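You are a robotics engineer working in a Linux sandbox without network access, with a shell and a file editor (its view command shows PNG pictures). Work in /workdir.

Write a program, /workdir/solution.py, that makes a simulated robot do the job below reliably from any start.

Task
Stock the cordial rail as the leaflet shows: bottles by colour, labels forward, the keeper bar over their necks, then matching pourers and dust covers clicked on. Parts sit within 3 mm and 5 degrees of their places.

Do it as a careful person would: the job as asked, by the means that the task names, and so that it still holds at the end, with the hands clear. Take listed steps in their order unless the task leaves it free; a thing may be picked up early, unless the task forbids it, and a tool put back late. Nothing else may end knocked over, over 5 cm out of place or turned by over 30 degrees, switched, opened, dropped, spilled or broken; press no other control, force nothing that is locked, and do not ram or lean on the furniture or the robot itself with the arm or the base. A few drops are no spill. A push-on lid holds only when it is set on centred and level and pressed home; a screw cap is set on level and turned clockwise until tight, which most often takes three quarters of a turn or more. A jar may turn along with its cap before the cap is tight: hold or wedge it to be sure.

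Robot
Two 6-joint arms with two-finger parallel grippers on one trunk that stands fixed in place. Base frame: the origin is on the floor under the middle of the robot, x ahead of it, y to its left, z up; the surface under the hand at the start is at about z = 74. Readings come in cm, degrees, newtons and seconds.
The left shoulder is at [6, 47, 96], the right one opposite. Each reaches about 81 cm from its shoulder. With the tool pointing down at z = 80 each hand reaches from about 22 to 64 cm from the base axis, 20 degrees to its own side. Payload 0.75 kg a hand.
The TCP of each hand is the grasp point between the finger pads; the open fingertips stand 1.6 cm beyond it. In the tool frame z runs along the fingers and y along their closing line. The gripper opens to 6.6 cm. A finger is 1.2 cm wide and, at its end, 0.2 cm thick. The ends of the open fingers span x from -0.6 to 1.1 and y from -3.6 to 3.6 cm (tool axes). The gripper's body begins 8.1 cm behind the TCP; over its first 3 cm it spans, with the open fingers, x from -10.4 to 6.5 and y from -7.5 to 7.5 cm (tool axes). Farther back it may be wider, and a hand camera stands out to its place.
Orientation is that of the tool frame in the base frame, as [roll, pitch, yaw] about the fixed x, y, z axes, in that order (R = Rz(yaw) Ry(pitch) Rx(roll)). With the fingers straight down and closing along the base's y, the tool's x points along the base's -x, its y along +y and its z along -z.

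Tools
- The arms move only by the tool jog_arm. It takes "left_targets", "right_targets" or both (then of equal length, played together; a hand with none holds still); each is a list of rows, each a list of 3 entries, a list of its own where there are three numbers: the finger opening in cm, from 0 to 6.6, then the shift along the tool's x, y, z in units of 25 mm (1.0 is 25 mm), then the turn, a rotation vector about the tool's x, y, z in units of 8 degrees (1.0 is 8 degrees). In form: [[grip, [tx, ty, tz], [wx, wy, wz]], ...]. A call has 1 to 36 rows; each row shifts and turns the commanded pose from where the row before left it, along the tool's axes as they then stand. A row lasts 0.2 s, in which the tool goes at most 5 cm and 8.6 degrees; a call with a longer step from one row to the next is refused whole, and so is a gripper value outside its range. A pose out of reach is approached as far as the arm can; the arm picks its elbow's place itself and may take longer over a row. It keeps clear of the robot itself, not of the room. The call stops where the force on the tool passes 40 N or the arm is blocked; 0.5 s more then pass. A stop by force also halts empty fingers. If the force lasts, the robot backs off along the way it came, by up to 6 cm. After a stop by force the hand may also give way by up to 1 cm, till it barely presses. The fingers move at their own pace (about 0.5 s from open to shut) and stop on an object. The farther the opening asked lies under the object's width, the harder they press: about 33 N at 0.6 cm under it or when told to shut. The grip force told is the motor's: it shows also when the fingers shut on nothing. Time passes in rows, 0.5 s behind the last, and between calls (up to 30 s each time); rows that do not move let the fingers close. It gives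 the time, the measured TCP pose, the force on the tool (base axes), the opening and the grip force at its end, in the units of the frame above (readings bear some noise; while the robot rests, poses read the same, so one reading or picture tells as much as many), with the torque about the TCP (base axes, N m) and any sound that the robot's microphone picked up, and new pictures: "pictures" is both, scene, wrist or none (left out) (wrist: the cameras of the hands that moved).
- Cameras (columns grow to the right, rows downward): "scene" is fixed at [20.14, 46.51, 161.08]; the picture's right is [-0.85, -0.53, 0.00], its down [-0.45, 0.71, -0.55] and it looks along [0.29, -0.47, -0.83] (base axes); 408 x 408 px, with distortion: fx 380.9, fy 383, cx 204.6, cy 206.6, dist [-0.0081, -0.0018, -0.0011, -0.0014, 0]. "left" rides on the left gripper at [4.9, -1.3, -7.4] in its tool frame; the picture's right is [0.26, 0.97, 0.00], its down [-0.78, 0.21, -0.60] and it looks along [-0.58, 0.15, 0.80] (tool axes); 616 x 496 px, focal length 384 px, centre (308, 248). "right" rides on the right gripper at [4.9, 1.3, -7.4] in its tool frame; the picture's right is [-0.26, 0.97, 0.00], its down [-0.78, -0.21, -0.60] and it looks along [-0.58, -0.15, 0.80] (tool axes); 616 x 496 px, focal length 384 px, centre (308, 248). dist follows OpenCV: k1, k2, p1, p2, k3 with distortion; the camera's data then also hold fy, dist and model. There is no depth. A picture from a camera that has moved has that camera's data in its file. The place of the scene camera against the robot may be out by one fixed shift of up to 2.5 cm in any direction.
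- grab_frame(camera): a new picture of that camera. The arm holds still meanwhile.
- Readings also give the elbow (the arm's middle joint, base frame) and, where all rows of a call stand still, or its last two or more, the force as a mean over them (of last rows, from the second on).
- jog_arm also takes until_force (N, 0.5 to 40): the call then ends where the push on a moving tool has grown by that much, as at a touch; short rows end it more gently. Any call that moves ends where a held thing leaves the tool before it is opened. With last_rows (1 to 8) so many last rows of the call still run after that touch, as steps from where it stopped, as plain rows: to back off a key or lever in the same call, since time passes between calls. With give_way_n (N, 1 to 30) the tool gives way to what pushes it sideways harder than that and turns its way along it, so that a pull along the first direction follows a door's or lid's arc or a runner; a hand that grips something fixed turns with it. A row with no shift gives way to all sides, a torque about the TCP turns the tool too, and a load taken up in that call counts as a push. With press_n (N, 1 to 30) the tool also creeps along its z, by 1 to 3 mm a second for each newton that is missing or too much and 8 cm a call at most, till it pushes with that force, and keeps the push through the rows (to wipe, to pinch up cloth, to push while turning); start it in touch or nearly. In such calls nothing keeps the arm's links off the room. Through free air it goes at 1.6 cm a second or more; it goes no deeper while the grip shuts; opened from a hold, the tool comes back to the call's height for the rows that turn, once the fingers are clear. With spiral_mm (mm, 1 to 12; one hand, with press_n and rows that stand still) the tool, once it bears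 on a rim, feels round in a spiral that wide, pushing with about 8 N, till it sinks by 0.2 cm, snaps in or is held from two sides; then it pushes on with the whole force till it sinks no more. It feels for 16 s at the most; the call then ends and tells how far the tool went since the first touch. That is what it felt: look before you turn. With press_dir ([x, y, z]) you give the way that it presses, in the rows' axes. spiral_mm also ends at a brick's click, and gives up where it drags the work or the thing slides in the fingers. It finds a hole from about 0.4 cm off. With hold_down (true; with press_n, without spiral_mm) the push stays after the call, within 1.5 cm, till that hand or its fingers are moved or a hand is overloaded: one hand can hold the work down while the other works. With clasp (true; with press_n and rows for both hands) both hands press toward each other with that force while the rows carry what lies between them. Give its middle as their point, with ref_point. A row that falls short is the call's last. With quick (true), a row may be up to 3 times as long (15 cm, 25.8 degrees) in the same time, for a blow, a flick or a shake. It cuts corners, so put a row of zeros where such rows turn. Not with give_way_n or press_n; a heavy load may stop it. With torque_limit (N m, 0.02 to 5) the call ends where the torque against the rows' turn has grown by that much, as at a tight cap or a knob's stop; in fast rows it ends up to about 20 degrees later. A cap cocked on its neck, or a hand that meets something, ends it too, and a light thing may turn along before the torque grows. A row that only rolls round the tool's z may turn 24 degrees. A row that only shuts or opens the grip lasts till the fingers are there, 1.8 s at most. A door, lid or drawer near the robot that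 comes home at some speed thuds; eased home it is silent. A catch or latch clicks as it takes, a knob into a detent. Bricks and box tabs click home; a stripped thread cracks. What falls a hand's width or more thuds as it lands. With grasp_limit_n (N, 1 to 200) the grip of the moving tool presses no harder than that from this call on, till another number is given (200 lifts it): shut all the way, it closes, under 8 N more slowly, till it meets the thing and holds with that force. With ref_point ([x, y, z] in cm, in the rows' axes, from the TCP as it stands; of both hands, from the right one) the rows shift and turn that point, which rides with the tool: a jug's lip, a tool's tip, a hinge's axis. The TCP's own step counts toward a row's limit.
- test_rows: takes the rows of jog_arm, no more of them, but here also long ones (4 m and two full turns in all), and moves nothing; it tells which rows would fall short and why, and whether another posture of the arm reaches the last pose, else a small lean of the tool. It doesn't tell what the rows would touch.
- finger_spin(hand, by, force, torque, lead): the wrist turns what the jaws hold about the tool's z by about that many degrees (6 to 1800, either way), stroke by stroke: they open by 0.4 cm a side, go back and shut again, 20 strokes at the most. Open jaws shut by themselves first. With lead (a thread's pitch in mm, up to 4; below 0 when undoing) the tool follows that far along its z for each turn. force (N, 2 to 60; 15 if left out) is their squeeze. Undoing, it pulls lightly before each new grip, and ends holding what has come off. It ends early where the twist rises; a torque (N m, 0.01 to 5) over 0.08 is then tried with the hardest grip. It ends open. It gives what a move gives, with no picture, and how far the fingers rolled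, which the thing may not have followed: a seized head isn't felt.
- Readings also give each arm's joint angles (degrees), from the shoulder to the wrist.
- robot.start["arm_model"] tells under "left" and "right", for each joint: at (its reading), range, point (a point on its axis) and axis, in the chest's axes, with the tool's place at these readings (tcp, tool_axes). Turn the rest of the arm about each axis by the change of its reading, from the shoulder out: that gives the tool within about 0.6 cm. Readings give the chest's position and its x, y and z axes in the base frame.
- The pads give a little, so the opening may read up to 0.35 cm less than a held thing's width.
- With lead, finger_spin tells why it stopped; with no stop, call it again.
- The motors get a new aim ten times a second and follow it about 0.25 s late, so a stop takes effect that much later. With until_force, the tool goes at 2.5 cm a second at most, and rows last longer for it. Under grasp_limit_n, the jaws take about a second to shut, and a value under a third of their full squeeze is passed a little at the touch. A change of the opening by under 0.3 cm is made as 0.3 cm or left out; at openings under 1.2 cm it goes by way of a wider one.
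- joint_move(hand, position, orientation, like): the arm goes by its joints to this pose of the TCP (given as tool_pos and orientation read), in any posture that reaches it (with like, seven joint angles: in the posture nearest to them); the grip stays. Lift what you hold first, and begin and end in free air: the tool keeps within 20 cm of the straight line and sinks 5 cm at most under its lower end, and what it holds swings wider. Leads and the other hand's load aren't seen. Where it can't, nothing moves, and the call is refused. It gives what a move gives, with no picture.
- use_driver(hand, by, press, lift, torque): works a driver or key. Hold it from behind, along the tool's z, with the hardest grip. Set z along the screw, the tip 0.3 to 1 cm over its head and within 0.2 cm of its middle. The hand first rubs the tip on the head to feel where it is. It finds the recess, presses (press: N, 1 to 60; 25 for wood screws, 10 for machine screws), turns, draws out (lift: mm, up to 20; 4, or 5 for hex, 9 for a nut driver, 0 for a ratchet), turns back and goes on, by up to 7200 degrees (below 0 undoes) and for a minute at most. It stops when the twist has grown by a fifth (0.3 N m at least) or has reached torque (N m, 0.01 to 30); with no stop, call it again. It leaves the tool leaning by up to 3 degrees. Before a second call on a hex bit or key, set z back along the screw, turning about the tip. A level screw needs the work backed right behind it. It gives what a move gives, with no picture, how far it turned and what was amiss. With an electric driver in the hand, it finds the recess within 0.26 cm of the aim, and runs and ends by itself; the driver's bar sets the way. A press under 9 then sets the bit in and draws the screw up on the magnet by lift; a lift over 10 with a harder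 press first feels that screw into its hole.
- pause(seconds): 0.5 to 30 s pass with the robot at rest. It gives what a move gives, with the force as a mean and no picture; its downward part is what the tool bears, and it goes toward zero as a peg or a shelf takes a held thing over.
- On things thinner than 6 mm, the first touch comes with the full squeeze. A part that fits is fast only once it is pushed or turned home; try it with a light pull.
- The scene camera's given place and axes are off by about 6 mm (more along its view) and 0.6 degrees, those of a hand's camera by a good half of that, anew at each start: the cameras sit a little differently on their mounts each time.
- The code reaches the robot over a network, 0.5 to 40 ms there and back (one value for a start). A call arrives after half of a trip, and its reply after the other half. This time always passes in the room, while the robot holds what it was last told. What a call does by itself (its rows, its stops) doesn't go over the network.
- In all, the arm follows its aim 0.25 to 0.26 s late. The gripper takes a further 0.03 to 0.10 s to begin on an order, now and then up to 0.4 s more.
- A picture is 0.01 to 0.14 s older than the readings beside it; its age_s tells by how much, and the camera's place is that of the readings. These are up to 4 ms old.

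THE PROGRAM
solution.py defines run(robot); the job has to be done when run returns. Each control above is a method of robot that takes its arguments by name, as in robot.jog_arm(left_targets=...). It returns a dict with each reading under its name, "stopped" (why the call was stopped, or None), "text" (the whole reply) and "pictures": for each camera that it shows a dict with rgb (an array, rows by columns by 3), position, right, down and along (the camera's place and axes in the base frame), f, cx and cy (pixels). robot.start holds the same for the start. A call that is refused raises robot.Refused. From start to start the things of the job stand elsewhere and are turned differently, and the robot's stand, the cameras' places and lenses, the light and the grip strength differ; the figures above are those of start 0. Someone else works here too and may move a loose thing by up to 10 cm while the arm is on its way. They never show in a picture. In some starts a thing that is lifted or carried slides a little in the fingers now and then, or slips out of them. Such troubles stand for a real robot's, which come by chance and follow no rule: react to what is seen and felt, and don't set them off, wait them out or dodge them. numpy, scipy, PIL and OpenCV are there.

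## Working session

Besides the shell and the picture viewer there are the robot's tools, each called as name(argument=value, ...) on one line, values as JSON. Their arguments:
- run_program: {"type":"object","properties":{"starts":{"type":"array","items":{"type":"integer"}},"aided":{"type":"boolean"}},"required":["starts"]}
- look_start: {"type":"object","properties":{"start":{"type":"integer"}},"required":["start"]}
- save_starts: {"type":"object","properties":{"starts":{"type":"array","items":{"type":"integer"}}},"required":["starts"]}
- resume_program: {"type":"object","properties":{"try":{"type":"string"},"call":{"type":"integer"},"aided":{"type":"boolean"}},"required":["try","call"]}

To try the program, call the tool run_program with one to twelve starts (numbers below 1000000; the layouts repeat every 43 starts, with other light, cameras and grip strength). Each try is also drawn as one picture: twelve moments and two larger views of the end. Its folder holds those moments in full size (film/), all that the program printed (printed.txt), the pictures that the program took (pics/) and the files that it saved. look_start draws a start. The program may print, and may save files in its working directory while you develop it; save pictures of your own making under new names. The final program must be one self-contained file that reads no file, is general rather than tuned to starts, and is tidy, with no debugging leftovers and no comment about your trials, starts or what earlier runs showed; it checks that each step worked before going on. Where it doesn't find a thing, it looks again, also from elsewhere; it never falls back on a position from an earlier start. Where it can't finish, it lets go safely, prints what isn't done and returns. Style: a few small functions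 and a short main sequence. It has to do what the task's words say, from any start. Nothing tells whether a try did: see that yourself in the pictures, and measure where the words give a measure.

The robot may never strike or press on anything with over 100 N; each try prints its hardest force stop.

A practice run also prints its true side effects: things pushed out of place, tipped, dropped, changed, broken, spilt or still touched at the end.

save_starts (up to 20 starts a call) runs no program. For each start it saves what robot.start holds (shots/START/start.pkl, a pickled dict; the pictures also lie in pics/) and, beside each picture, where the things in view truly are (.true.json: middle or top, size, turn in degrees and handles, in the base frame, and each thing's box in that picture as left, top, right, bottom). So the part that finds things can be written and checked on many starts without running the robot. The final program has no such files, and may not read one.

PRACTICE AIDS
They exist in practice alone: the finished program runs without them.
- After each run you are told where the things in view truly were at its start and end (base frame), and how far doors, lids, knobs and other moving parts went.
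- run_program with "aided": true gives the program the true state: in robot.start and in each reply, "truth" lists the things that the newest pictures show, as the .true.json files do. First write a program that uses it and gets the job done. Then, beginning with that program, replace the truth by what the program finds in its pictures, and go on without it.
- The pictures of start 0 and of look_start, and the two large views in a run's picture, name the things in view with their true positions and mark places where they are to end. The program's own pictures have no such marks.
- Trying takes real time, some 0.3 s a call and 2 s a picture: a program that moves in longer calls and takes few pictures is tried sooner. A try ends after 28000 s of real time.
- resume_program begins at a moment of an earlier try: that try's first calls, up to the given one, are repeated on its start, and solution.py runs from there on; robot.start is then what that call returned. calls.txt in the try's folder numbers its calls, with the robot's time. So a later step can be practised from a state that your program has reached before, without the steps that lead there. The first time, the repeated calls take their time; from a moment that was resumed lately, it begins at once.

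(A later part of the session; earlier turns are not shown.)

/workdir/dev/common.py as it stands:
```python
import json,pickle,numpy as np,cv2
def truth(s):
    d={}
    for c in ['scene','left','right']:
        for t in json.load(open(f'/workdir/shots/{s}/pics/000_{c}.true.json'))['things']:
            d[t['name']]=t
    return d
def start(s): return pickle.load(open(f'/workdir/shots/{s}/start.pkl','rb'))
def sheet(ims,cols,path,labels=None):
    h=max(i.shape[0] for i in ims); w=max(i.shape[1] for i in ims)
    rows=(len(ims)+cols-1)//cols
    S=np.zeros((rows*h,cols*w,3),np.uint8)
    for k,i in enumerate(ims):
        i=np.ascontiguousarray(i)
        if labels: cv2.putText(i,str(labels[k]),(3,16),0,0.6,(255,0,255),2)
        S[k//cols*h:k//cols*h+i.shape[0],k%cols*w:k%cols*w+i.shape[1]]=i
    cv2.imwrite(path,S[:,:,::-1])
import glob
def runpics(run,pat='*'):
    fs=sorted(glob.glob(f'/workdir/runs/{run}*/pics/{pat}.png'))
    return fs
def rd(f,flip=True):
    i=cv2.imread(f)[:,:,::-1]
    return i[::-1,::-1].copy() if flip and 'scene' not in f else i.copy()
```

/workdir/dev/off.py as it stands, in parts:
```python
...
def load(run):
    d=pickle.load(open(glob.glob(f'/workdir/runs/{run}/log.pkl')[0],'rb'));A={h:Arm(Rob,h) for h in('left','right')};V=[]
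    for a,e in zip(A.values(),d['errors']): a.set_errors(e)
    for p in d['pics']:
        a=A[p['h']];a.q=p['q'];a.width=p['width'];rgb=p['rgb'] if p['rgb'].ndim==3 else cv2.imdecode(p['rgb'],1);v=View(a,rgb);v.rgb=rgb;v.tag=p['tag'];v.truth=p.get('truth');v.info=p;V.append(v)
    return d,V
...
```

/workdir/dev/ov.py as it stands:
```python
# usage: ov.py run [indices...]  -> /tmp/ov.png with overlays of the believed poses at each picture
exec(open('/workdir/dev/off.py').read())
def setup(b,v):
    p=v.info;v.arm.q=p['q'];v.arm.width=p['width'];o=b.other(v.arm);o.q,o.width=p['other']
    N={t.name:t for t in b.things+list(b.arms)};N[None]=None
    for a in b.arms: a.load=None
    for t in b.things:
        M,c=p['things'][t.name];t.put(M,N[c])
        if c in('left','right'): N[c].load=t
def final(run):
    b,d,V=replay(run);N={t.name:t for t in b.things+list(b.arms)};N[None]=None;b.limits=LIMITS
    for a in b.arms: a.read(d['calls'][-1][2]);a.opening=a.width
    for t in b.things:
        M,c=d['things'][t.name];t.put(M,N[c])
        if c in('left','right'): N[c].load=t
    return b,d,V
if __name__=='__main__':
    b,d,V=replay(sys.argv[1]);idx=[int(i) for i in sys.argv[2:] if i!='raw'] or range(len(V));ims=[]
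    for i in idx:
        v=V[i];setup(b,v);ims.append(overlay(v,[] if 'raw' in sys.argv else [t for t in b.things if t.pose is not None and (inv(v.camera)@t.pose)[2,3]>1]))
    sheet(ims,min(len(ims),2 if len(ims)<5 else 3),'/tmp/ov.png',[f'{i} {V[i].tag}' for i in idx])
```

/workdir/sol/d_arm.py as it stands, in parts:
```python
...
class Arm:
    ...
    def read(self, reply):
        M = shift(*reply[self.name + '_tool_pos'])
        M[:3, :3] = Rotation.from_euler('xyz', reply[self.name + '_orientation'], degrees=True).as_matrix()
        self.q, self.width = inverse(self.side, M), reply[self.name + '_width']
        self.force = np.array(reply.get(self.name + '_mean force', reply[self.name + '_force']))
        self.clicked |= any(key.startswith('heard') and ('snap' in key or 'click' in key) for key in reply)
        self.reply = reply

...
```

```bash
cd /workdir; cut -c1-230 runs/035_start0/out.txt | head -150
```

```text
[350]      right grip 1 moved [-0.03 -0.02 -0.01] F [3. 0. 0.] w 6.61 miss [ 0.2  0.5 -0.3] [-0.1  -0.08 -0.03] 
[354]   fit blue pourer 152 0.88 turn [-0.06 -0.    0.  ] move [ 0. -0. -0.] pic 1
[354]   fit green pourer 129 0.87 turn [ 0.02 -0.04  0.  ] move [ 0.  0. -0.] pic 1
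[354]   fit red pourer 123 0.88 turn [ 0.16  0.   -0.  ] move [ 0.    0.01 -0.  ] pic 1
[354]   fit yellow pourer 116 0.91 turn [0.01 0.03 0.  ] move [ 0.  0. -0.] pic 1
[354]   fit blue pourer 153 0.89 turn [ 0.03 -0.01 -0.  ] move [0. 0. 0.] pic 1
[354]   fit yellow dust cover 124 0.88 turn [-0.23 -2.19 -1.45] move [ 0.04  0.11 -0.18] pic 1
[354]   fit blue dust cover 145 0.99 turn [ 0.03 -0.03  0.  ] move [ 0.    0.   -0.01] pic 1
[354] DONE locate blue pourer [ 41.65 -19.15  78.2 ] yaw -5.6 tilt 0.4 truth ([41.3, -19.0, 78.3], -95.0, 0) t 8
[354] ROUTE blue pourer 6.1 right w 0.52 2.12 1.72 tilt 4 cam under at [ 0.21 -0.16  5.92] -> tilt 76 cam over at [-0.55 -0.7   2.26] PASSED cpu 1.4
[355]      right grip 1 moved [-0.09 -0.06 -0.11] F [0. 0. 2.] w 2.13 miss [0.03 0.1  0.05] [-0.09 -0.06 -0.11] 
[357]   fit blue pourer 78 0.93 turn [-0.82 -0.57  0.  ] move [-0.07 -0.01  0.01] pic 2
[361]      right line_up 4 moved [-0.05 -0.02 -1.95] F [ 1. -0.  2.] w 2.13 miss [ 0.11 -0.06  0.07] [-0.04 -0.04 -0.  ] 
[362]   fit blue pourer 75 0.89 turn [ 0.02 -0.26  0.  ] move [0.01 0.02 0.03] pic 3
[364]      right line_up 2 moved [ 0.07 -0.03 -0.58] F [1. 1. 2.] w 2.13 miss [-0.09  0.    0.12] [ 0.01 -0.05 -0.01] 
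[365]      right slide 1 moved [ 0.11 -0.18 -2.46] F [-0.  0.  2.] w 2.13 miss [-0.04  0.16 -0.27] [-0.03 -0.09 -0.07] 
[366]      right grip 1 moved [-0.   -0.01 -0.01] F [0. 1. 3.] w 0.46 miss [-0.04  0.16 -0.27] [-0.03 -0.1  -0.08] 
[367]      right slide 1 moved [-0.03 -0.05  0.11] F [ 1.  2. -5.] w 0.46 miss [-0.15  0.13 -0.03] [-0.03 -0.05 -0.19] 
[368]      right slide 1 moved [-0.02 -0.03  0.51] F [-0.  0. -4.] w 0.46 miss [-0.04  0.26 -0.07] [-0.04 -0.09 -0.08] 
[369]      right slide 1 moved [-0.01 -0.02  0.48] F [-0.  1. -4.] w 0.46 miss [ 0.01  0.31 -0.21] [-0.05 -0.1  -0.1 ] 
[370]      right slide 1 moved [0.15 0.05 0.95] F [-0.  2. -4.] w 0.46 miss [ 0.12 -0.15 -0.16] [ 0.1  -0.06  0.05] 
[371]      right slide 1 moved [-0.05 -0.1   1.44] F [ 0. -1. -4.] w 0.46 miss [-0.01 -0.28 -0.29] [ 0.05 -0.15 -0.  ] 
[372]   fit blue pourer 48 1.0 turn [-0.03 -0.28  0.01] move [-0.02  0.02  0.06] pic 4
[372] DONE pick blue pourer [ 41.51 -19.29  81.8 ] yaw -6.2 tilt 1.1 truth ([41.3, -19.2, 81.8], -95.0, 0) t 34
[372] SNAP pick
[374]   fit blue pourer 48 1.0 turn [0.03 0.22 0.03] move [ 0.03  0.02 -0.04] pic 5
[375]      left grip 1 moved [0.08 0.23 0.49] F [ 0.  0. -1.] w 3.91 miss [ 0.06 -0.81 -0.3 ] [0.04 0.21 0.55] 
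[377]   fit blue pourer 78 0.91 turn [-0.37 -0.51 -0.79] move [-0.03 -0.03  0.23] pic 6
[381]      left line_up 4 moved [ 0.08 -2.05 -0.52] F [-5.  5. -0.] w 3.91 miss [0.33 0.1  0.14] [ 0.04 -0.02 -0.  ] 
[382]   fit blue pourer 77 0.91 turn [-0.09 -0.29 -0.12] move [-0.05  0.08  0.14] pic 7
[386]      left line_up 4 moved [-0.18 -0.42 -0.05] F [-6.  6. -0.] w 3.91 miss [0.06 0.04 0.24] [-0.07  0.06 -0.02] 
[387]      left slide 1 moved [ 0.07 -2.31 -0.52] F [-5.  6. -0.] w 3.91 miss [ 0.08 -0.05  0.24] [0.06 0.06 0.11] 
[388]      left grip 1 moved [ 0.02 -0.05 -0.  ] F [-5.  7.  1.] w 2.58 miss [-0.12  0.23  0.35] [0.08 0.01 0.11] 
[390]      right grip 1 moved [ 0.02  0.06 -0.03] F [1. 2. 1.] w 1.79 miss [ 0.33 -0.25  0.21] [-0.02  0.07  0.57] 
[391]      right slide 1 moved [-0.55  0.04  0.03] F [ 2.  2. -3.] w 1.79 miss [-0.11 -0.18  0.36] [-0.02  0.04  0.17] 
[392]      right slide 1 moved [-1.09  0.05  0.69] F [ 1.  1. -4.] w 1.79 miss [-0.3  -0.2   0.18] [ 0.06 -0.04 -0.07] 
[393]      right slide 1 moved [-2.25  0.3   1.77] F [ 0.  1. -3.] w 1.79 miss [0.   0.23 0.08] [ 0.01  0.01 -0.02] 
[395]   fit blue pourer 52 0.66 turn [ 0.34 -1.1   0.86] move [-0.03  0.1   0.14] pic 8
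[395] DONE hand_over blue pourer [ 36.19  -3.72 103.05] yaw -141.7 tilt 57.4 truth ([36.0, -3.7, 103.0], 101.0, 58) t 68
[395] SNAP hand_over
[396] DONE carry blue pourer [55.38 11.84 93.65] yaw -101.4 tilt 0.4 truth ([55.1, 12.0, 93.5], 171.0, 0) t 71
[397]      right grip 1 moved [-0.   -0.03  0.04] F [4. 0. 2.] w 6.57 miss [ 0.1  -0.33 -0.36] [-0.   -0.03  0.04] 
[399]      left line_up 2 moved [-0.07  0.65 -0.7 ] F [ 2. -0.  2.] w 2.58 miss [-0.01 -0.01  0.35] [ 0.03  0.25 -0.01] seat [-0.01 -0.01  0.35] [0.04 0.26 2.69]
[403]   anchor 143 0.65 [ 0.06 -0.5   0.93 -0.01  0.18  0.02] cam [ 37.63  -2.11 103.03]
[403]   anchor 386 0.78 [-0.21  0.16  0.1  -0.15 -0.01  0.18] cam [57.4  -4.36 98.24]
[403]   fit blue pourer 134 0.74 turn [ 0.39  0.58 -0.  ] move [-0.08 -0.34 -0.26] pic 10
[409]      left line_up 6 moved [ 0.06  0.16 -0.43] F [ 3. -1.  3.] w 2.58 miss [ 0.01 -0.03 -0.15] [ 0.03  0.06 -0.08] seat [ 0.01 -0.03 -0.15] [0.03 0.05 2.02]
[409] DONE aim blue pourer [55.3  12.29 92.27] yaw -101.3 tilt 0.2 truth ([55.1, 12.8, 92.4], 172.0, 1) t 91
[409] SNAP aim
[410]      left slide 1 moved [-0.04 -0.02 -0.26] F [ 0. -0.  3.] w 2.58 miss [ 0.07  0.06 -0.25] [-0.01  0.04 -0.1 ] seat [ 0.07  0.06 -0.25] [-0.01  0.04  1.76]
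[411]      left slide 1 moved [-0.02  0.02 -0.21] F [ 1. -1.  3.] w 2.58 miss [ 0.09  0.04 -0.25] [-0.03  0.06 -0.08] seat [ 0.09  0.04 -0.25] [-0.03  0.06  1.55]
[412]      left slide 1 moved [ 0.03 -0.03 -0.14] F [-6.  4.  2.] w 2.58 miss [ 0.14 -0.09 -0.07] [0.   0.03 0.02] seat [ 0.14 -0.09 -0.07] [0.   0.03 1.41]
[413]      left slide 1 moved [-0.03 -0.11 -0.27] F [-4.  3.  3.] w 2.58 miss [ 0.28  0.06 -0.07] [-0.03 -0.08 -0.01] seat [ 0.28  0.06 -0.07] [-0.03 -0.07  1.13]
[414]      left slide 1 moved [ 0.   -0.03 -0.08] F [-5.  2.  5.] w 2.58 miss [ 0.21 -0.02 -0.07] [-0.03 -0.11  0.14] seat [ 0.21 -0.02 -0.07] [-0.03 -0.1   1.05]
[415]      left slide 1 moved [-0.05  0.   -0.33] F [-6.  4.  3.] w 2.58 miss [ 0.27  0.07 -0.17] [-0.08 -0.11  0.05] seat [ 0.27  0.07 -0.17] [-0.08 -0.1   0.72]
[416]      left slide 1 moved [ 0.03  0.   -0.29] F [-6.  3.  2.] w 2.58 miss [ 0.29  0.06 -0.18] [-0.05 -0.11 -0.  ] seat [ 0.29  0.06 -0.18] [-0.05 -0.1   0.43]
[417]      left slide 1 moved [ 0.06 -0.02 -0.19] F [-5.  4.  4.] w 2.58 miss [ 0.29  0.06 -0.08] [ 0.01 -0.13  0.04] seat [ 0.29  0.06 -0.08] [ 0.01 -0.12  0.24]
[417]      left sink 8 moved [-0.02 -0.18 -1.78] F [-5.  4.  4.] w 2.58 miss [ 0.29  0.06 -0.08] [ 0.01 -0.13  0.04] seat [ 0.29  0.06 -0.08] [ 0.01 -0.12  0.24]
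[417] DONE insert blue pourer [55.28 12.11 90.49] yaw -101.2 tilt 0.4 truth ([55.1, 12.6, 90.6], 172.0, 1) t 99
[418]      left push 1 moved [-0.07 -0.05 -0.27] F [-4.  2.  6.] w 2.58 miss [ 0.1  -0.18 -0.57] [-0.06 -0.18 -0.23] seat [ 0.1  -0.18 -0.57] [-0.06 -0.18 -0.03]
[419]      left push 1 moved [0.1  0.04 0.01] F [-4.  3. 11.] w 2.58 miss [ 0.01 -0.12 -0.16] [ 0.04 -0.14 -0.22] seat [ 0.01 -0.12 -0.16] [ 0.04 -0.14 -0.02]
[420]      left push 1 moved [-0.04 -0.05 -0.03] F [-2.  0. 13.] w 2.58 miss [-0.01 -0.34 -0.27] [ 0.   -0.19 -0.25] seat [-0.01 -0.34 -0.27] [ 0.01 -0.19 -0.05]
[421]      left push 1 moved [ 0.02  0.03 -0.01] F [ 0.  0. 14.] w 2.58 miss [-0.11 -0.28 -0.16] [ 0.02 -0.16 -0.26] seat [-0.11 -0.28 -0.16] [ 0.03 -0.17 -0.06]
[422]      left push 1 moved [-0.03  0.03  0.  ] F [ 0. -1. 15.] w 2.58 miss [ 0.21 -0.12 -0.08] [-0.01 -0.13 -0.26] seat [ 0.21 -0.12 -0.08] [-0.01 -0.12 -0.06]
[423] !! None ['heard: snap']
[423]      left push 1 moved [-0.1   0.04 -0.11] F [-0. -2. 19.] w 2.58 miss [ 0.21 -0.01 -0.17] [-0.11 -0.09 -0.37] seat [ 0.21 -0.01 -0.17] [-0.11 -0.08 -0.17]
[424]      left push 1 moved [-0.01  0.01 -0.  ] F [-1. -1. 24.] w 2.58 miss [ 0.19  0.   -0.17] [-0.12 -0.08 -0.37] seat [ 0.19  0.   -0.17] [-0.12 -0.07 -0.17]
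[425]      left push 1 moved [-0.01  0.02 -0.01] F [-3. -2. 28.] w 2.58 miss [ 0.1   0.06 -0.35] [-0.13 -0.06 -0.38] seat [ 0.1   0.06 -0.35] [-0.14 -0.06 -0.18]
[426]      left push 1 moved [ 0.03  0.   -0.  ] F [-3. -1. 30.] w 2.58 miss [ 0.12 -0.07 -0.17] [-0.1  -0.06 -0.38] seat [ 0.12 -0.07 -0.17] [-0.1  -0.06 -0.18]
[427]      left push 1 moved [ 0.01 -0.    0.  ] F [-5. -0. 33.] w 2.58 miss [ 0.07 -0.04 -0.16] [-0.09 -0.06 -0.38] seat [ 0.07 -0.04 -0.16] [-0.09 -0.06 -0.18]
[429]      left grip 1 moved [ 0.34  0.47 -0.01] F [ 4. -3. -2.] w 4.29 miss [-0.87  0.45  0.92] [0.39 0.71 0.02] 
[430]      left slide 1 moved [-0.58  0.64 -0.15] F [ 6. -4. -6.] w 4.29 miss [-0.61  0.88  1.12] [ 0.24  0.83 -0.28] 
[431]      left slide 1 moved [-0.96  0.81  0.56] F [ 5. -4. -5.] w 4.29 miss [-0.25  0.14  0.84] [ 0.22  0.51 -0.05] 
[432]      left slide 1 moved [-1.83  1.82  0.66] F [ 5. -3. -5.] w 4.29 miss [-0.16  0.19  0.45] [ 0.15  0.24 -0.  ] 
[432] FAIL fasten the blue pourer did not click
seat: the blue pourer did not click
[432] DONE recover  t 121
[432] SNAP recover
[434]      left grip 1 moved [-0.15  0.03  0.  ] F [ 4. -2. -5.] w 6.57 miss [0.27 0.17 0.2 ] [ 0.    0.27 -0.  ] 
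[438]   fit blue pourer 151 0.88 turn [-2.52  0.65 -0.03] move [-0.02 -0.09 -0.01] pic 12
[438]   fit blue pourer 148 0.86 turn [-0.   -0.01 -0.  ] move [-0.  0.  0.] pic 12
[438] DONE locate blue pourer [55.17 12.43 90.32] yaw -101.3 tilt 0.9 truth ([54.9, 12.7, 90.3], 172.0, 0) t 132
[438] ROUTE blue pourer 1.7 left w 2.72 4.32 4.32 tilt 26 cam under at [0.03 0.03 2.97] -> tilt 26 cam under at [0.03 0.03 2.97] cpu 0.3
[439]      left grip 1 moved [0.04 0.02 0.  ] F [-1. -0.  1.] w 4.29 miss [ 0.04 -0.05  0.18] [0.04 0.02 0.  ] 
[441]   fit blue pourer 74 0.86 turn [-1.61  0.28 -0.05] move [-0.08 -0.01  0.08] pic 13
[445]      left line_up 4 moved [ 0.59 -0.71 -2.02] F [-5.  4. -0.] w 4.29 miss [-0.18  0.13  0.21] [ 0.15 -0.04  0.04] 
[446]   fit blue pourer 73 0.85 turn [-0.05  0.01 -0.01] move [ 0.    0.01 -0.04] pic 14
[452]      left line_up 6 moved [-0.07 -0.29 -0.56] F [-8.  6. -1.] w 4.29 miss [-0.02 -0.24  0.11] [-0.05 -0.09  0.05] 
[453]      left slide 1 moved [ 0.5  -0.88 -2.14] F [-9.  6.  0.] w 4.29 miss [ 0.13 -0.26  0.17] [-0.06  0.02  0.03] 
[454]      left grip 1 moved [ 0.07 -0.08 -0.03] F [-8.  6. -0.] w 2.58 miss [-0.01 -0.24  0.23] [ 0.01 -0.06  0.  ] 
[455]      left slide 1 moved [-0.11  0.08  0.01] F [-2.  2. -6.] w 2.58 miss [ 0.24  0.36 -0.1 ] [-0.11  0.08 -0.29] seat [-1.22 -0.71 -0.09] [-0.25  0.28  0.12]
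[456]      left slide 1 moved [-0.    0.02  0.16] F [ 5. -2. -6.] w 2.58 miss [ 0.46  0.39 -0.06] [-0.11  0.09 -0.53] seat [-1.01 -0.68 -0.05] [-0.25  0.31  0.28]
[457]      left slide 1 moved [-0.02 -0.01  0.29] F [  3.  -1. -10.] w 2.58 miss [ 0.66  0.63 -0.21] [-0.14  0.08 -0.74] seat [-0.81 -0.44 -0.21] [-0.29  0.3   0.57]
[458]      left slide 1 moved [0.04 0.   1.  ] F [  3.   0. -10.] w 2.58 miss [0.43 0.61 0.12] [-0.1   0.08 -0.54] seat [-1.03 -0.46  0.13] [-0.25  0.29  1.57]
[459]      left slide 1 moved [-0.02 -0.08  1.88] F [ 1.  0. -9.] w 2.58 miss [-0.04  0.02 -0.07] [-0.12  0.   -0.16] seat [-1.5  -1.05 -0.07] [-0.24  0.19  3.46]
[460]   fit blue pourer 53 0.59 turn [ 2.27  1.61 -0.01] move [-0.15  0.12  0.07] pic 15
[460] DONE pick blue pourer [54.91 12.51 93.78] yaw -101.2 tilt 1.1 truth ([54.8, 12.6, 93.6], 172.0, 1) t 157
[460] SNAP pick
[461] DONE carry blue pourer [55.1  12.45 91.79] yaw -77.6 tilt 2.1 truth ([55.0, 12.6, 91.6], -165.0, 0) t 160
[463]      left line_up 2 moved [ 0.   -0.48  1.97] F [-0. -1. -1.] w 2.58 miss [-0.76 -0.57  0.17] [-0.18 -0.26  0.8 ] seat [-0.76 -0.57  0.17] [-0.15 -0.3   3.5 ]
[467]   anchor NONE cam [ 31.53   2.74 101.47]
[467]   anchor 239 0.45 [-0.78 -0.02  0.81 -0.06 -0.27  0.19] cam [ 60.46  -4.85 100.07]
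[469]   anchor 318 0.65 [-0.38  0.19  1.07 -0.02  0.02 -0.05] cam [ 34.76  -6.12 112.67]
[469] FAIL aim the rail is not where it was
seat: the rail is not where it was
[469] DONE recover blue pourer [55.09 11.98 93.75] yaw -77.2 tilt 0.8 truth ([54.9, 12.2, 93.2], -164.0, 2) t 190
[469] SNAP recover
[473]   fit blue dust cover 149 0.96 turn [0.05 0.09 0.  ] move [-0.01  0.   -0.  ] pic 20
[473]   fit green pourer 127 0.74 turn [-0.02 -0.    0.  ] move [-0. -0. -0.] pic 20
[473]   fit yellow pourer 124 0.77 turn [ 0.02 -0.09 -0.  ] move [0.01 0.   0.01] pic 20
[473]   fit yellow dust cover 131 0.94 turn [0.04 0.53 0.27] move [ 0.02  0.01 -0.01] pic 20
[473]   fit blue dust cover 148 0.95 turn [0.02 0.02 0.  ] move [-0.  0. -0.] pic 20
[473] DONE locate blue dust cover [ 46.96 -26.01  76.84] yaw -16.2 tilt 0.4 truth ([46.7, -25.7, 76.9], -95.0, 0) t 202
[473] ROUTE blue dust cover 12.7 right w 1.4 3.0 2.6 tilt 17 cam over at [0.42 0.44 3.87] -> tilt 92 cam over at [-0.9  -0.6   0.84] PASSED cpu 1.6
[474]      right grip 1 moved [0.08 0.02 0.02] F [-7. -1.  1.] w 2.96 miss [ 0.09 -0.01 -0.01] [0.08 0.02 0.02] 
[476]   fit blue dust cover 68 1.0 turn [-1.24 -1.71 -0.01] move [ 0.01 -0.05  0.05] pic 21
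[480]      right line_up 4 moved [-0.86 -0.35 -1.91] F [0. 1. 2.] w 2.96 miss [ 0.   -0.13  0.01] [-0.04 -0.09  0.01] 
[481]   fit blue dust cover 68 1.0 turn [ 0.24 -0.23  0.02] move [0.   0.01 0.08] pic 22
[485]      right line_up 4 moved [-0.13 -0.07 -0.64] F [-3. -2.  2.] w 2.96 miss [-0.13  0.17  0.04] [-0.01 -0.05 -0.14] 
[486]      right slide 1 moved [-0.46 -0.35 -2.18] F [ 1. -0.  2.] w 2.96 miss [-0.25  0.06 -0.33] [ 0.05 -0.03 -0.02] 
[487]      right grip 1 moved [-0.01 -0.01 -0.03] F [-0.  0.  4.] w 1.14 miss [-0.25  0.06 -0.32] [ 0.04 -0.04 -0.05] 
[488]      right slide 1 moved [ 0.04 -0.01  0.28] F [ 3.  0. -4.] w 1.14 miss [-0.04 -0.14  0.01] [ 0.04 -0.01 -0.02] 
[489]      right slide 1 moved [-0.06 -0.04  0.35] F [ 2.  1. -4.] w 1.14 miss [-0.1  -0.06 -0.02] [-0.02 -0.05 -0.07] 
[490]      right slide 1 moved [-0.03 -0.    0.59] F [ 1.  1. -4.] w 1.14 miss [-0.15  0.15 -0.01] [-0.04 -0.05  0.02] 
[491]      right slide 1 moved [-0.01 -0.04  0.77] F [-0.  0. -4.] w 1.14 miss [-0.18  0.14 -0.07] [-0.05 -0.09 -0.  ] 
[492]      right slide 1 moved [0.13 0.08 1.44] F [ 1.  1. -5.] w 1.14 miss [-0.01 -0.09  0.19] [ 0.08 -0.01 -0.07] 
[493]   fit blue dust cover 40 1.0 turn [-0.08 -0.05 -0.01] move [-0.01 -0.    0.01] pic 23
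[493] DONE pick blue dust cover [ 47.   -26.07  80.41] yaw -16.4 tilt 2.0 truth ([46.8, -25.8, 80.3], -94.0, 1) t 245
[493] SNAP pick
[495]   fit blue dust cover 40 1.0 turn [ 0.02 -0.03 -0.03] move [ 0.01  0.02 -0.01] pic 24
[496]      left grip 1 moved [-0.01  0.1  -0.54] F [-1.  1. -2.] w 2.7 miss [-0.37 -0.48  0.02] [-0.18 -0.16  0.26] seat [-0.37 -0.48  0.02] [-0.16 -0.18  2.96]
[498]   fit blue dust cover NONE 16 0.84 pic 25
[498] FAIL hand_over the blue dust cover is not where it was
seat: the blue dust cover is not where it was
[498] DONE recover blue pourer [ 39.65  -2.44 105.15] yaw 45.6 tilt 117.2 truth ([54.9, 12.6, 90.3], -149.0, 0) t 262
[498] SNAP recover
[499]   fit blue dust cover 39 0.97 turn [-0.09 -0.1  -0.2 ] move [ 0.   -0.01  0.  ] pic 26
[499] ROUTE blue dust cover 30.0 right w 1.4 0.0 0.0 tilt 51 cam under at [0.45 0.45 3.82] -> DETOUR cpu 0.7
[504]      right line_up 4 moved [-0.07 -0.   -1.15] F [1. 0. 2.] w 1.14 miss [-0.19 -0.19  0.12] [-0.01 -0.05  0.03] 
[505]      right slide 1 moved [-0.08 -0.01 -0.39] F [-2. -1.  2.] w 1.14 miss [-0.37  0.03  0.15] [-0.09 -0.07 -0.14] 
[506]      right slide 1 moved [-0.04  0.09 -0.19] F [-7. -6.  2.] w 1.14 miss [-0.27  0.23  0.24] [-0.13  0.02 -0.11] 
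[507]      right slide 1 moved [-0.01  0.05 -0.09] F [-4. -3.  2.] w 1.14 miss [-0.08  0.13  0.44] [-0.13  0.07  0.01] 
[508]      right slide 1 moved [ 0.08 -0.06 -0.24] F [-6. -5.  2.] w 1.14 miss [-0.28  0.04  0.37] [-0.05  0.01 -0.01] 
[509]      right slide 1 moved [ 0.04  0.03 -0.01] F [-5. -5.  5.] w 1.14 miss [-0.17  0.03  0.26] [-0.02  0.04  0.19] 
[510]      right slide 1 moved [ 0.01  0.06 -0.01] F [-3. -4.  5.] w 1.14 miss [ 0.03 -0.07  0.26] [-0.    0.11  0.4 ] 
[510]      right sink 6 moved [ 0.01  0.16 -0.94] F [-3. -4.  5.] w 1.14 miss [ 0.03 -0.07  0.26] [-0.    0.11  0.4 ] 
[512]      right grip 1 moved [-0.04 -0.03 -0.  ] F [ 2.  2. -1.] w 2.62 miss [-0.2  -0.1   0.01] [ 0.02 -0.03  0.  ] 
[513]      right slide 1 moved [-0.21 -0.29  0.33] F [ 8.  6. -4.] w 2.62 miss [-0.5   0.02  0.13] [-0.2   0.04 -0.26] 
[514]      right slide 1 moved [ 0.28 -0.86  1.5 ] F [ 8.  7. -4.] w 2.62 miss [ 0.01 -0.36  0.18] [ 0.04 -0.05 -0.05] 
[515]      right slide 1 moved [ 0.06 -1.31  2.5 ] F [ 8.  6. -3.] w 2.62 miss [0.01 0.07 0.33] [0.05 0.09 0.05] 
```

View /workdir/runs/035_start0/film.png

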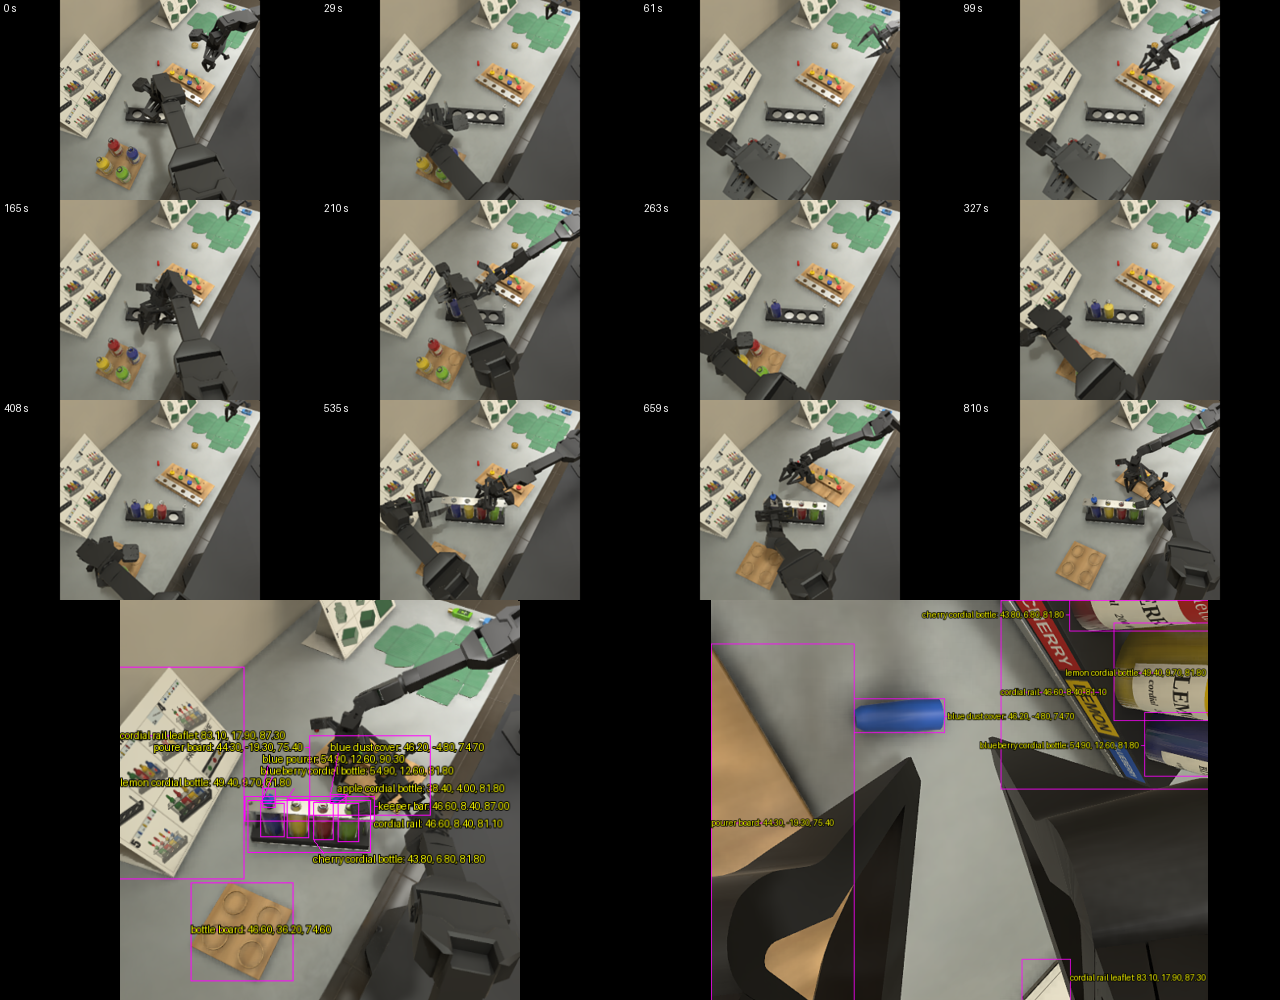

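```bash
cd /workdir; python3 - <<'E'
exec(open('/workdir/dev/off.py').read())
d=pickle.load(open('runs/033_start0/snap_349.pkl','rb'))
for k,v in d['truth'].items():
    if 'bottle' in k or 'rail' in k: print(k,v['centre'],v['yaw'])
d=pickle.load(open('runs/035_start0/log.pkl','rb'))
for n,k,r in d['calls']:
    if 'heard' in r: print({a:b for a,b in r.items() if a!='text'}); print(r['text'][:300])
for i,p in enumerate(d['pics']): print(i,p['call'],p['tag'],[ (v['yaw']) for k,v in p['truth'].items() if 'cordial b' in k])
E
python3 dev/ov.py 035_start0 9 10 23 25
```

```text
cordial rail [46.6, 8.4, 81.1] 27.0
apple cordial bottle [38.5, 4.1, 81.8] 28.0
cherry cordial bottle [43.8, 6.8, 81.8] 26.0
lemon cordial bottle [49.3, 9.7, 81.8] 29.0
blueberry cordial bottle [54.9, 12.5, 81.8] 28.0
bottle board [46.6, 36.2, 74.6] -82.0
cordial rail leaflet [83.1, 17.9, 87.3] -75.0
{'stopped': None, 'time': 675.2, 'left_tool_pos': [54.31, 12.87, 89.49], 'left_orientation': [161.1, -77.3, -31.6], 'left_force': [-0.1, -1.6, 19.2], 'left_torque': [-0.07, -0.06, 0.02], 'left_width': 2.58, 'left_finger_force': 32.9, 'left_joint angles': [27.8, 35.0, 0.0, 106.7, 146.2, 43.8, 24.8], 'left_elbow': [25.5, 36.7, 117.2], 'right_tool_pos': [56.55, 1.68, 94.49], 'right_orientation': [-99.9, -56.8, -4.9], 'right_force': [-3.4, -2.1, 1.4], 'right_torque': [-0.09, -0.08, -0.04], 'right_width': 6.57, 'right_finger_force': 0.0, 'right_joint angles': [32.5, 52.9, 0.0, 62.7, 107.9, 46.9, 92.3], 'right_elbow': [29.2, -32.21, 109.3], "left joints allow a turn about the tool's z of": [200.0, -150.0], 'chest position': [-0.05, 0.0, 95.98], 'chest axes': [[1.0, 0.0, 0.0005], [0.0, 1.0, 0.0001], [-0.0005, -0.0001, 1.0]], 'heard': 'snap'}
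time: 675.2
left_tool_pos: [54.31, 12.87, 89.49]
left_orientation: [161.1, -77.3, -31.6]
left_force: [-0.1, -1.6, 19.2]
left_torque: [-0.07, -0.06, 0.02]
left_width: 2.58
left_finger_force: 32.9
left_joint angles: [27.8, 35.0, 0.0, 106.7, 146.2, 43.8, 24.8]
left_elbow: [25.5, 36.7, 117.2]
right_tool
0 3 locate [33.0, 28.0, 34.0, 26.0]
1 5 locate [33.0, 28.0, 34.0, 26.0]
2 8 pick [33.0, 28.0, 34.0, 26.0]
3 13 pick [33.0, 28.0, 34.0, 26.0]
4 23 pick [33.0, 28.0, 34.0, 26.0]
5 25 hand_over [33.0, 28.0, 34.0, 26.0]
6 28 hand_over [33.0, 28.0, 34.0, 26.0]
7 33 hand_over [33.0, 28.0, 34.0, 26.0]
8 46 hand_over [33.0, 28.0, 34.0, 26.0]
9 52 aim [33.0, 28.0, 34.0, 26.0]
10 54 aim [33.0, 28.0, 34.0, 26.0]
11 87 locate [33.0, 28.0, 34.0, 26.0]
12 89 locate [33.0, 28.0, 34.0, 26.0]
13 92 pick [33.0, 28.0, 34.0, 26.0]
14 97 pick [33.0, 28.0, 34.0, 26.0]
15 111 pick [33.0, 28.0, 34.0, 26.0]
16 116 aim [33.0, 28.0, 34.0, 50.0]
17 118 aim [33.0, 28.0, 34.0, 50.0]
18 120 aim [33.0, 28.0, 34.0, 50.0]
19 122 locate [33.0, 28.0, 34.0, 50.0]
20 124 locate [33.0, 28.0, 34.0, 50.0]
21 127 pick [33.0, 28.0, 34.0, 50.0]
22 132 pick [33.0, 28.0, 34.0, 50.0]
23 144 pick [33.0, 28.0, 34.0, 50.0]
24 146 hand_over [33.0, 28.0, 34.0, 50.0]
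25 149 hand_over [33.0, 28.0, 34.0, 66.0]
26 150  [33.0, 28.0, 34.0, 66.0]
```

View /tmp/ov.png

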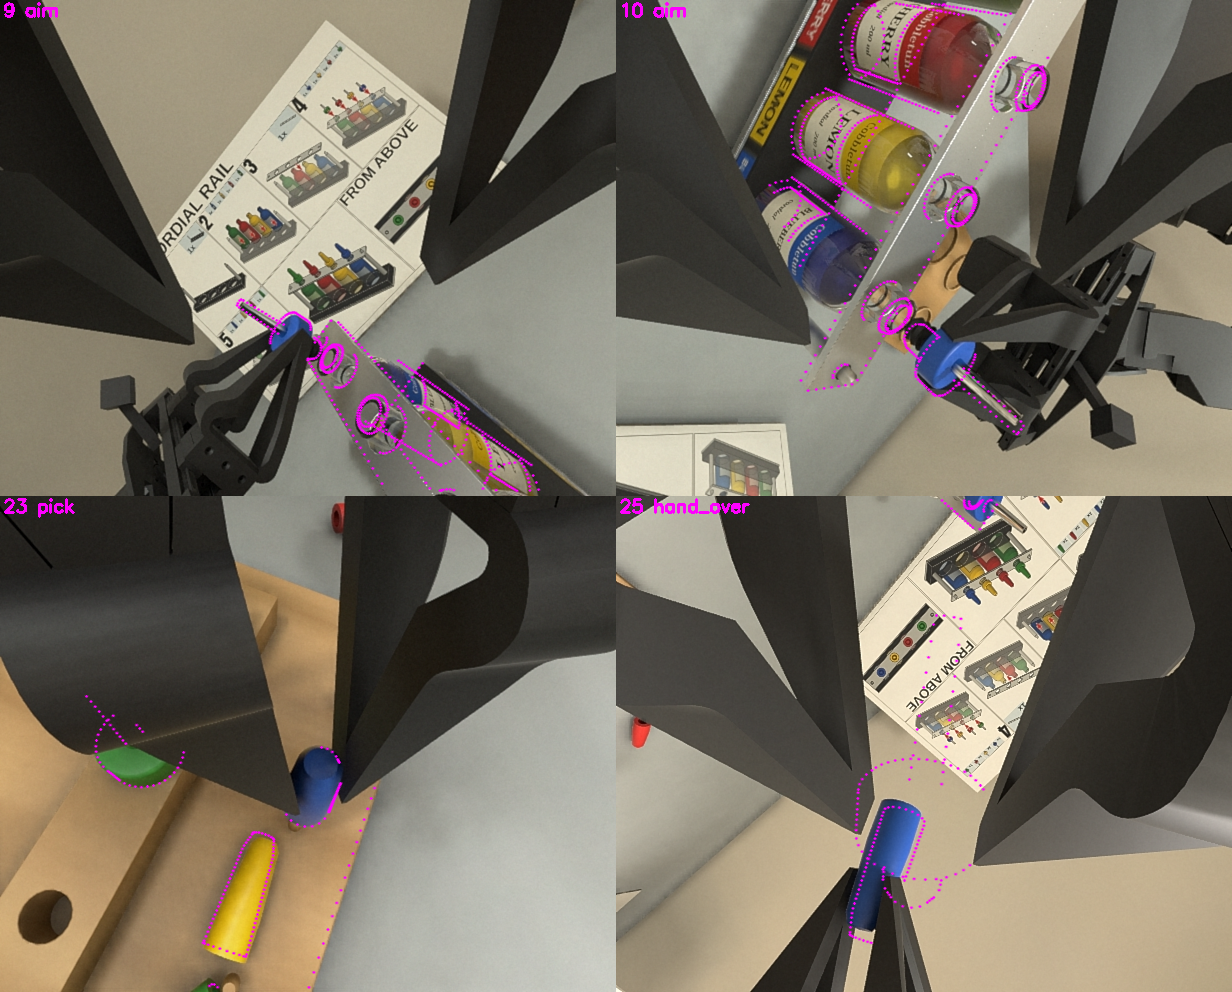

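```bash
cd /workdir; python3 - <<'E'
exec(open('/workdir/dev/off.py').read())
for r in ('027','028','029','030','031','032','033','034'):
    d=pickle.load(open(f'runs/{r}_start0/log.pkl','rb'));print(r,len(d['calls']))
    last=None
    for i,p in enumerate(d['pics']):
        y=[ (v['yaw'],v['centre'][:2]) for k,v in p['truth'].items() if 'cordial b' in k]
        if y!=last: print('  ',i,p['call'],p['tag'],y)
        last=y
E
cut -c1-200 runs/033_start0/out.txt | tail -30; head -3 runs/033_start0/out.txt | cut -c1-200; tail -5 runs/033_start0/calls.txt
```

```text
027 172
   0 3 grasp [(-82.0, [41.6, 39.7]), (-82.0, [51.7, 32.7]), (-82.0, [50.5, 41.0]), (28.0, [54.9, 12.5])]
   2 20 place [(-82.0, [41.6, 39.7]), (-82.0, [51.7, 32.7]), (27.0, [49.0, 9.8]), (28.0, [54.9, 12.5])]
   3 22 place [(-82.0, [41.6, 39.7]), (-82.0, [51.7, 32.7]), (27.0, [49.1, 9.8]), (28.0, [54.9, 12.5])]
   4 28 place [(-82.0, [41.6, 39.7]), (-82.0, [51.7, 32.7]), (29.0, [49.1, 9.8]), (28.0, [54.9, 12.5])]
   5 30 place [(-82.0, [41.6, 39.7]), (-82.0, [51.7, 32.7]), (29.0, [49.0, 9.8]), (28.0, [54.9, 12.5])]
   6 54 verify [(-82.0, [41.6, 39.7]), (-82.0, [51.7, 32.7]), (29.0, [49.3, 9.7]), (28.0, [54.9, 12.5])]
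   10 78 place [(-82.0, [41.6, 39.7]), (28.0, [43.8, 7.0]), (29.0, [49.3, 9.7]), (28.0, [54.9, 12.5])]
   12 86 place [(-82.0, [41.6, 39.7]), (30.0, [43.6, 7.1]), (29.0, [49.3, 9.7]), (28.0, [54.9, 12.5])]
   13 88 place [(-82.0, [41.6, 39.7]), (29.0, [43.5, 7.1]), (29.0, [49.3, 9.7]), (28.0, [54.9, 12.5])]
   14 113 verify [(-82.0, [41.6, 39.7]), (28.0, [43.8, 6.8]), (29.0, [49.3, 9.7]), (28.0, [54.9, 12.5])]
   18 136 place [(33.0, [38.3, 4.3]), (28.0, [43.8, 6.8]), (29.0, [49.3, 9.7]), (28.0, [54.9, 12.5])]
   19 138 place [(33.0, [38.3, 4.2]), (28.0, [43.8, 6.8]), (29.0, [49.3, 9.7]), (28.0, [54.9, 12.5])]
   20 144 place [(31.0, [38.2, 4.4]), (28.0, [43.8, 6.8]), (29.0, [49.3, 9.7]), (28.0, [54.9, 12.5])]
   21 146 place [(31.0, [38.1, 4.5]), (28.0, [43.8, 6.8]), (29.0, [49.3, 9.7]), (28.0, [54.9, 12.5])]
   22 169 verify [(33.0, [38.3, 4.2]), (28.0, [43.8, 6.8]), (29.0, [49.3, 9.7]), (28.0, [54.9, 12.5])]
028 31
   0 5 grasp [(28.0, [38.5, 4.1]), (26.0, [43.8, 6.8]), (29.0, [49.3, 9.7]), (28.0, [54.9, 12.5])]
029 26
   0 5 grasp [(28.0, [38.5, 4.1]), (26.0, [43.8, 6.8]), (29.0, [49.3, 9.7]), (28.0, [54.9, 12.5])]
030 26
   0 1 hold [(28.0, [38.5, 4.1]), (26.0, [43.8, 6.8]), (29.0, [49.3, 9.7]), (28.0, [54.9, 12.5])]
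   3 24 place [(28.0, [38.5, 4.1]), (26.0, [43.8, 6.9]), (29.0, [49.3, 9.7]), (28.0, [54.9, 12.5])]
031 1
032 11
   0 3  [(28.0, [38.5, 4.1]), (26.0, [43.8, 6.9]), (29.0, [49.3, 9.7]), (28.0, [54.9, 12.5])]
   2 9  [(28.0, [38.5, 4.0]), (26.0, [43.8, 6.9]), (29.0, [49.3, 9.7]), (28.0, [54.9, 12.5])]
033 20
   0 9  [(28.0, [38.5, 4.1]), (26.0, [43.8, 6.8]), (29.0, [49.3, 9.7]), (28.0, [54.9, 12.5])]
034 75
   0 3 grasp [(28.0, [38.5, 4.1]), (26.0, [43.8, 6.8]), (29.0, [49.3, 9.7]), (28.0, [54.9, 12.5])]
   9 65 place [(28.0, [38.5, 4.1]), (26.0, [43.8, 6.8]), (29.0, [49.3, 9.7]), (28.0, [55.0, 12.4])]
   11 69 place [(28.0, [38.5, 4.0]), (26.0, [43.8, 6.8]), (29.0, [49.3, 9.7]), (27.0, [55.0, 12.4])]
   12 71 place [(28.0, [38.5, 4.0]), (26.0, [43.8, 6.8]), (29.0, [49.4, 9.6]), (26.0, [55.1, 12.4])]
[330] right wiggle calls 1 moved [ 0.1  -0.08 -0.26] F [-5.  -9.6 -0.5] w 3.72 miss [ 0.31 -0.17  0.07] [0.09 0.05 0.12] seat [0.1  0.05 1.32]
[331] right slide calls 1 moved [ 0.02  0.02 -0.04] F [ -5.2 -10.1  -0.3] w 3.72 miss [ 0.25 -0.43  0.08] [0.11 0.06 0.33] seat [0.12 0.07 1.28]
[332] right wiggle calls 1 moved [-0.05 -0.06 -0.29] F [ -6.5 -11.6  -0.9] w 3.72 miss [ 0.16 -0.03 -0.07] [0.06 0.   0.05] seat [0.06 0.   0.99]
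[333] right slide calls 1 moved [ 0.02  0.01 -0.33] F [2.  1.8 1.6] w 3.72 miss [ 0.23 -0.2   0.2 ] [0.08 0.01 0.05] seat [0.08 0.02 0.66]
[334] right slide calls 1 moved [ 0.01  0.03 -0.1 ] F [0.4 1.3 2.5] w 3.72 miss [ 0.28 -0.28  0.22] [0.08 0.05 0.28] seat [0.09 0.06 0.56]
[335] right wiggle calls 1 moved [-0.06 -0.09 -0.27] F [ -7.4 -13.7  -1.6] w 3.72 miss [ 0.05 -0.18  0.12] [ 0.03 -0.04  0.01] seat [ 0.03 -0.04  0.29]
[336] right slide calls 1 moved [ 0.04 -0.03 -0.44] F [-4.5 -9.5 -1.1] w 3.72 miss [ 0.08 -0.04  0.12] [ 0.06 -0.07 -0.07] seat [ 0.06 -0.07 -0.16]
[337] right slide calls 1 moved [ 0.02  0.06 -0.07] F [ 1.4 -0.1  1.1] w 3.72 miss [ 0.03 -0.3   0.12] [ 0.08 -0.01  0.3 ] seat [ 0.08 -0.01 -0.23]
[337] True
[338] keeper bar [46.96  8.2  86.82] yaw 27.3 tilt 0.3 truth ([46.6, 8.4, 87.3], 27.0, 2)
[340] right grip calls 1 moved [0.12 0.16 0.09] F [ 3.48  5.59 -0.35] w 5.43 miss [ 0.32 -0.28  0.12] [0.13 0.13 0.2 ] 
[341] right slide calls 1 moved [-0.38 -0.24  0.56] F [ 7.4 13.1 -0.8] w 5.43 miss [ 0.52 -0.08  0.02] [0.12 0.06 0.19] 
[342] right slide calls 1 moved [-0.92 -0.3   1.07] F [ 8.1 12.5 -1.3] w 5.43 miss [ 0.42 -0.17  0.05] [0.01 0.12 0.05] 
[343] right slide calls 1 moved [-1.51 -0.84  2.24] F [ 7.7 11.1 -1. ] w 5.43 miss [0.15 0.09 0.01] [-0.01 -0.04  0.03] 
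[348] anchor 400 0.61 [ 0.1  -0.28  0.15  0.03  0.06 -0.03] cam [ 50.86  24.83 106.77]
[348] anchor 326 0.64 [-0.77  0.18  0.05 -0.11 -0.09  0.09] cam [ 29.69  13.76 106.44]
[348] refit keeper bar True 296 0.93 turn [ 1.17  1.07 -0.21] move [-0.01  0.08  0.25]
[348] keeper bar [46.95  8.28 87.08] yaw 27.1 tilt 1.4 truth ([46.7, 8.5, 87.0], 27.0, 0) [ 1.42  0.14 -0.1   0.1   0.03  0.03]
[349] SNAP bar
[349] real 48 cpu 1 pics 3
[330] right wiggle calls 1 moved [ 0.1  -0.08 -0.26] F [-5.  -9.6 -0.5] w 3.72 miss [ 0.31 -0.17  0.07] [0.09 0.05 0.12] seat [0.1  0.05 1.32]
[331] right slide calls 1 moved [ 0.02  0.02 -0.04] F [ -5.2 -10.1  -0.3] w 3.72 miss [ 0.25 -0.43  0.08] [0.11 0.06 0.33] seat [0.12 0.07 1.28]
[332] right wiggle calls 1 moved [-0.05 -0.06 -0.29] F [ -6.5 -11.6  -0.9] w 3.72 miss [ 0.16 -0.03 -0.07] [0.06 0.   0.05] seat [0.06 0.   0.99]
345 566.7 s jog_arm
346 566.8 s grab_frame
347 569.8 s jog_arm
348 569.8 s grab_frame
349 572.9 s jog_arm
```

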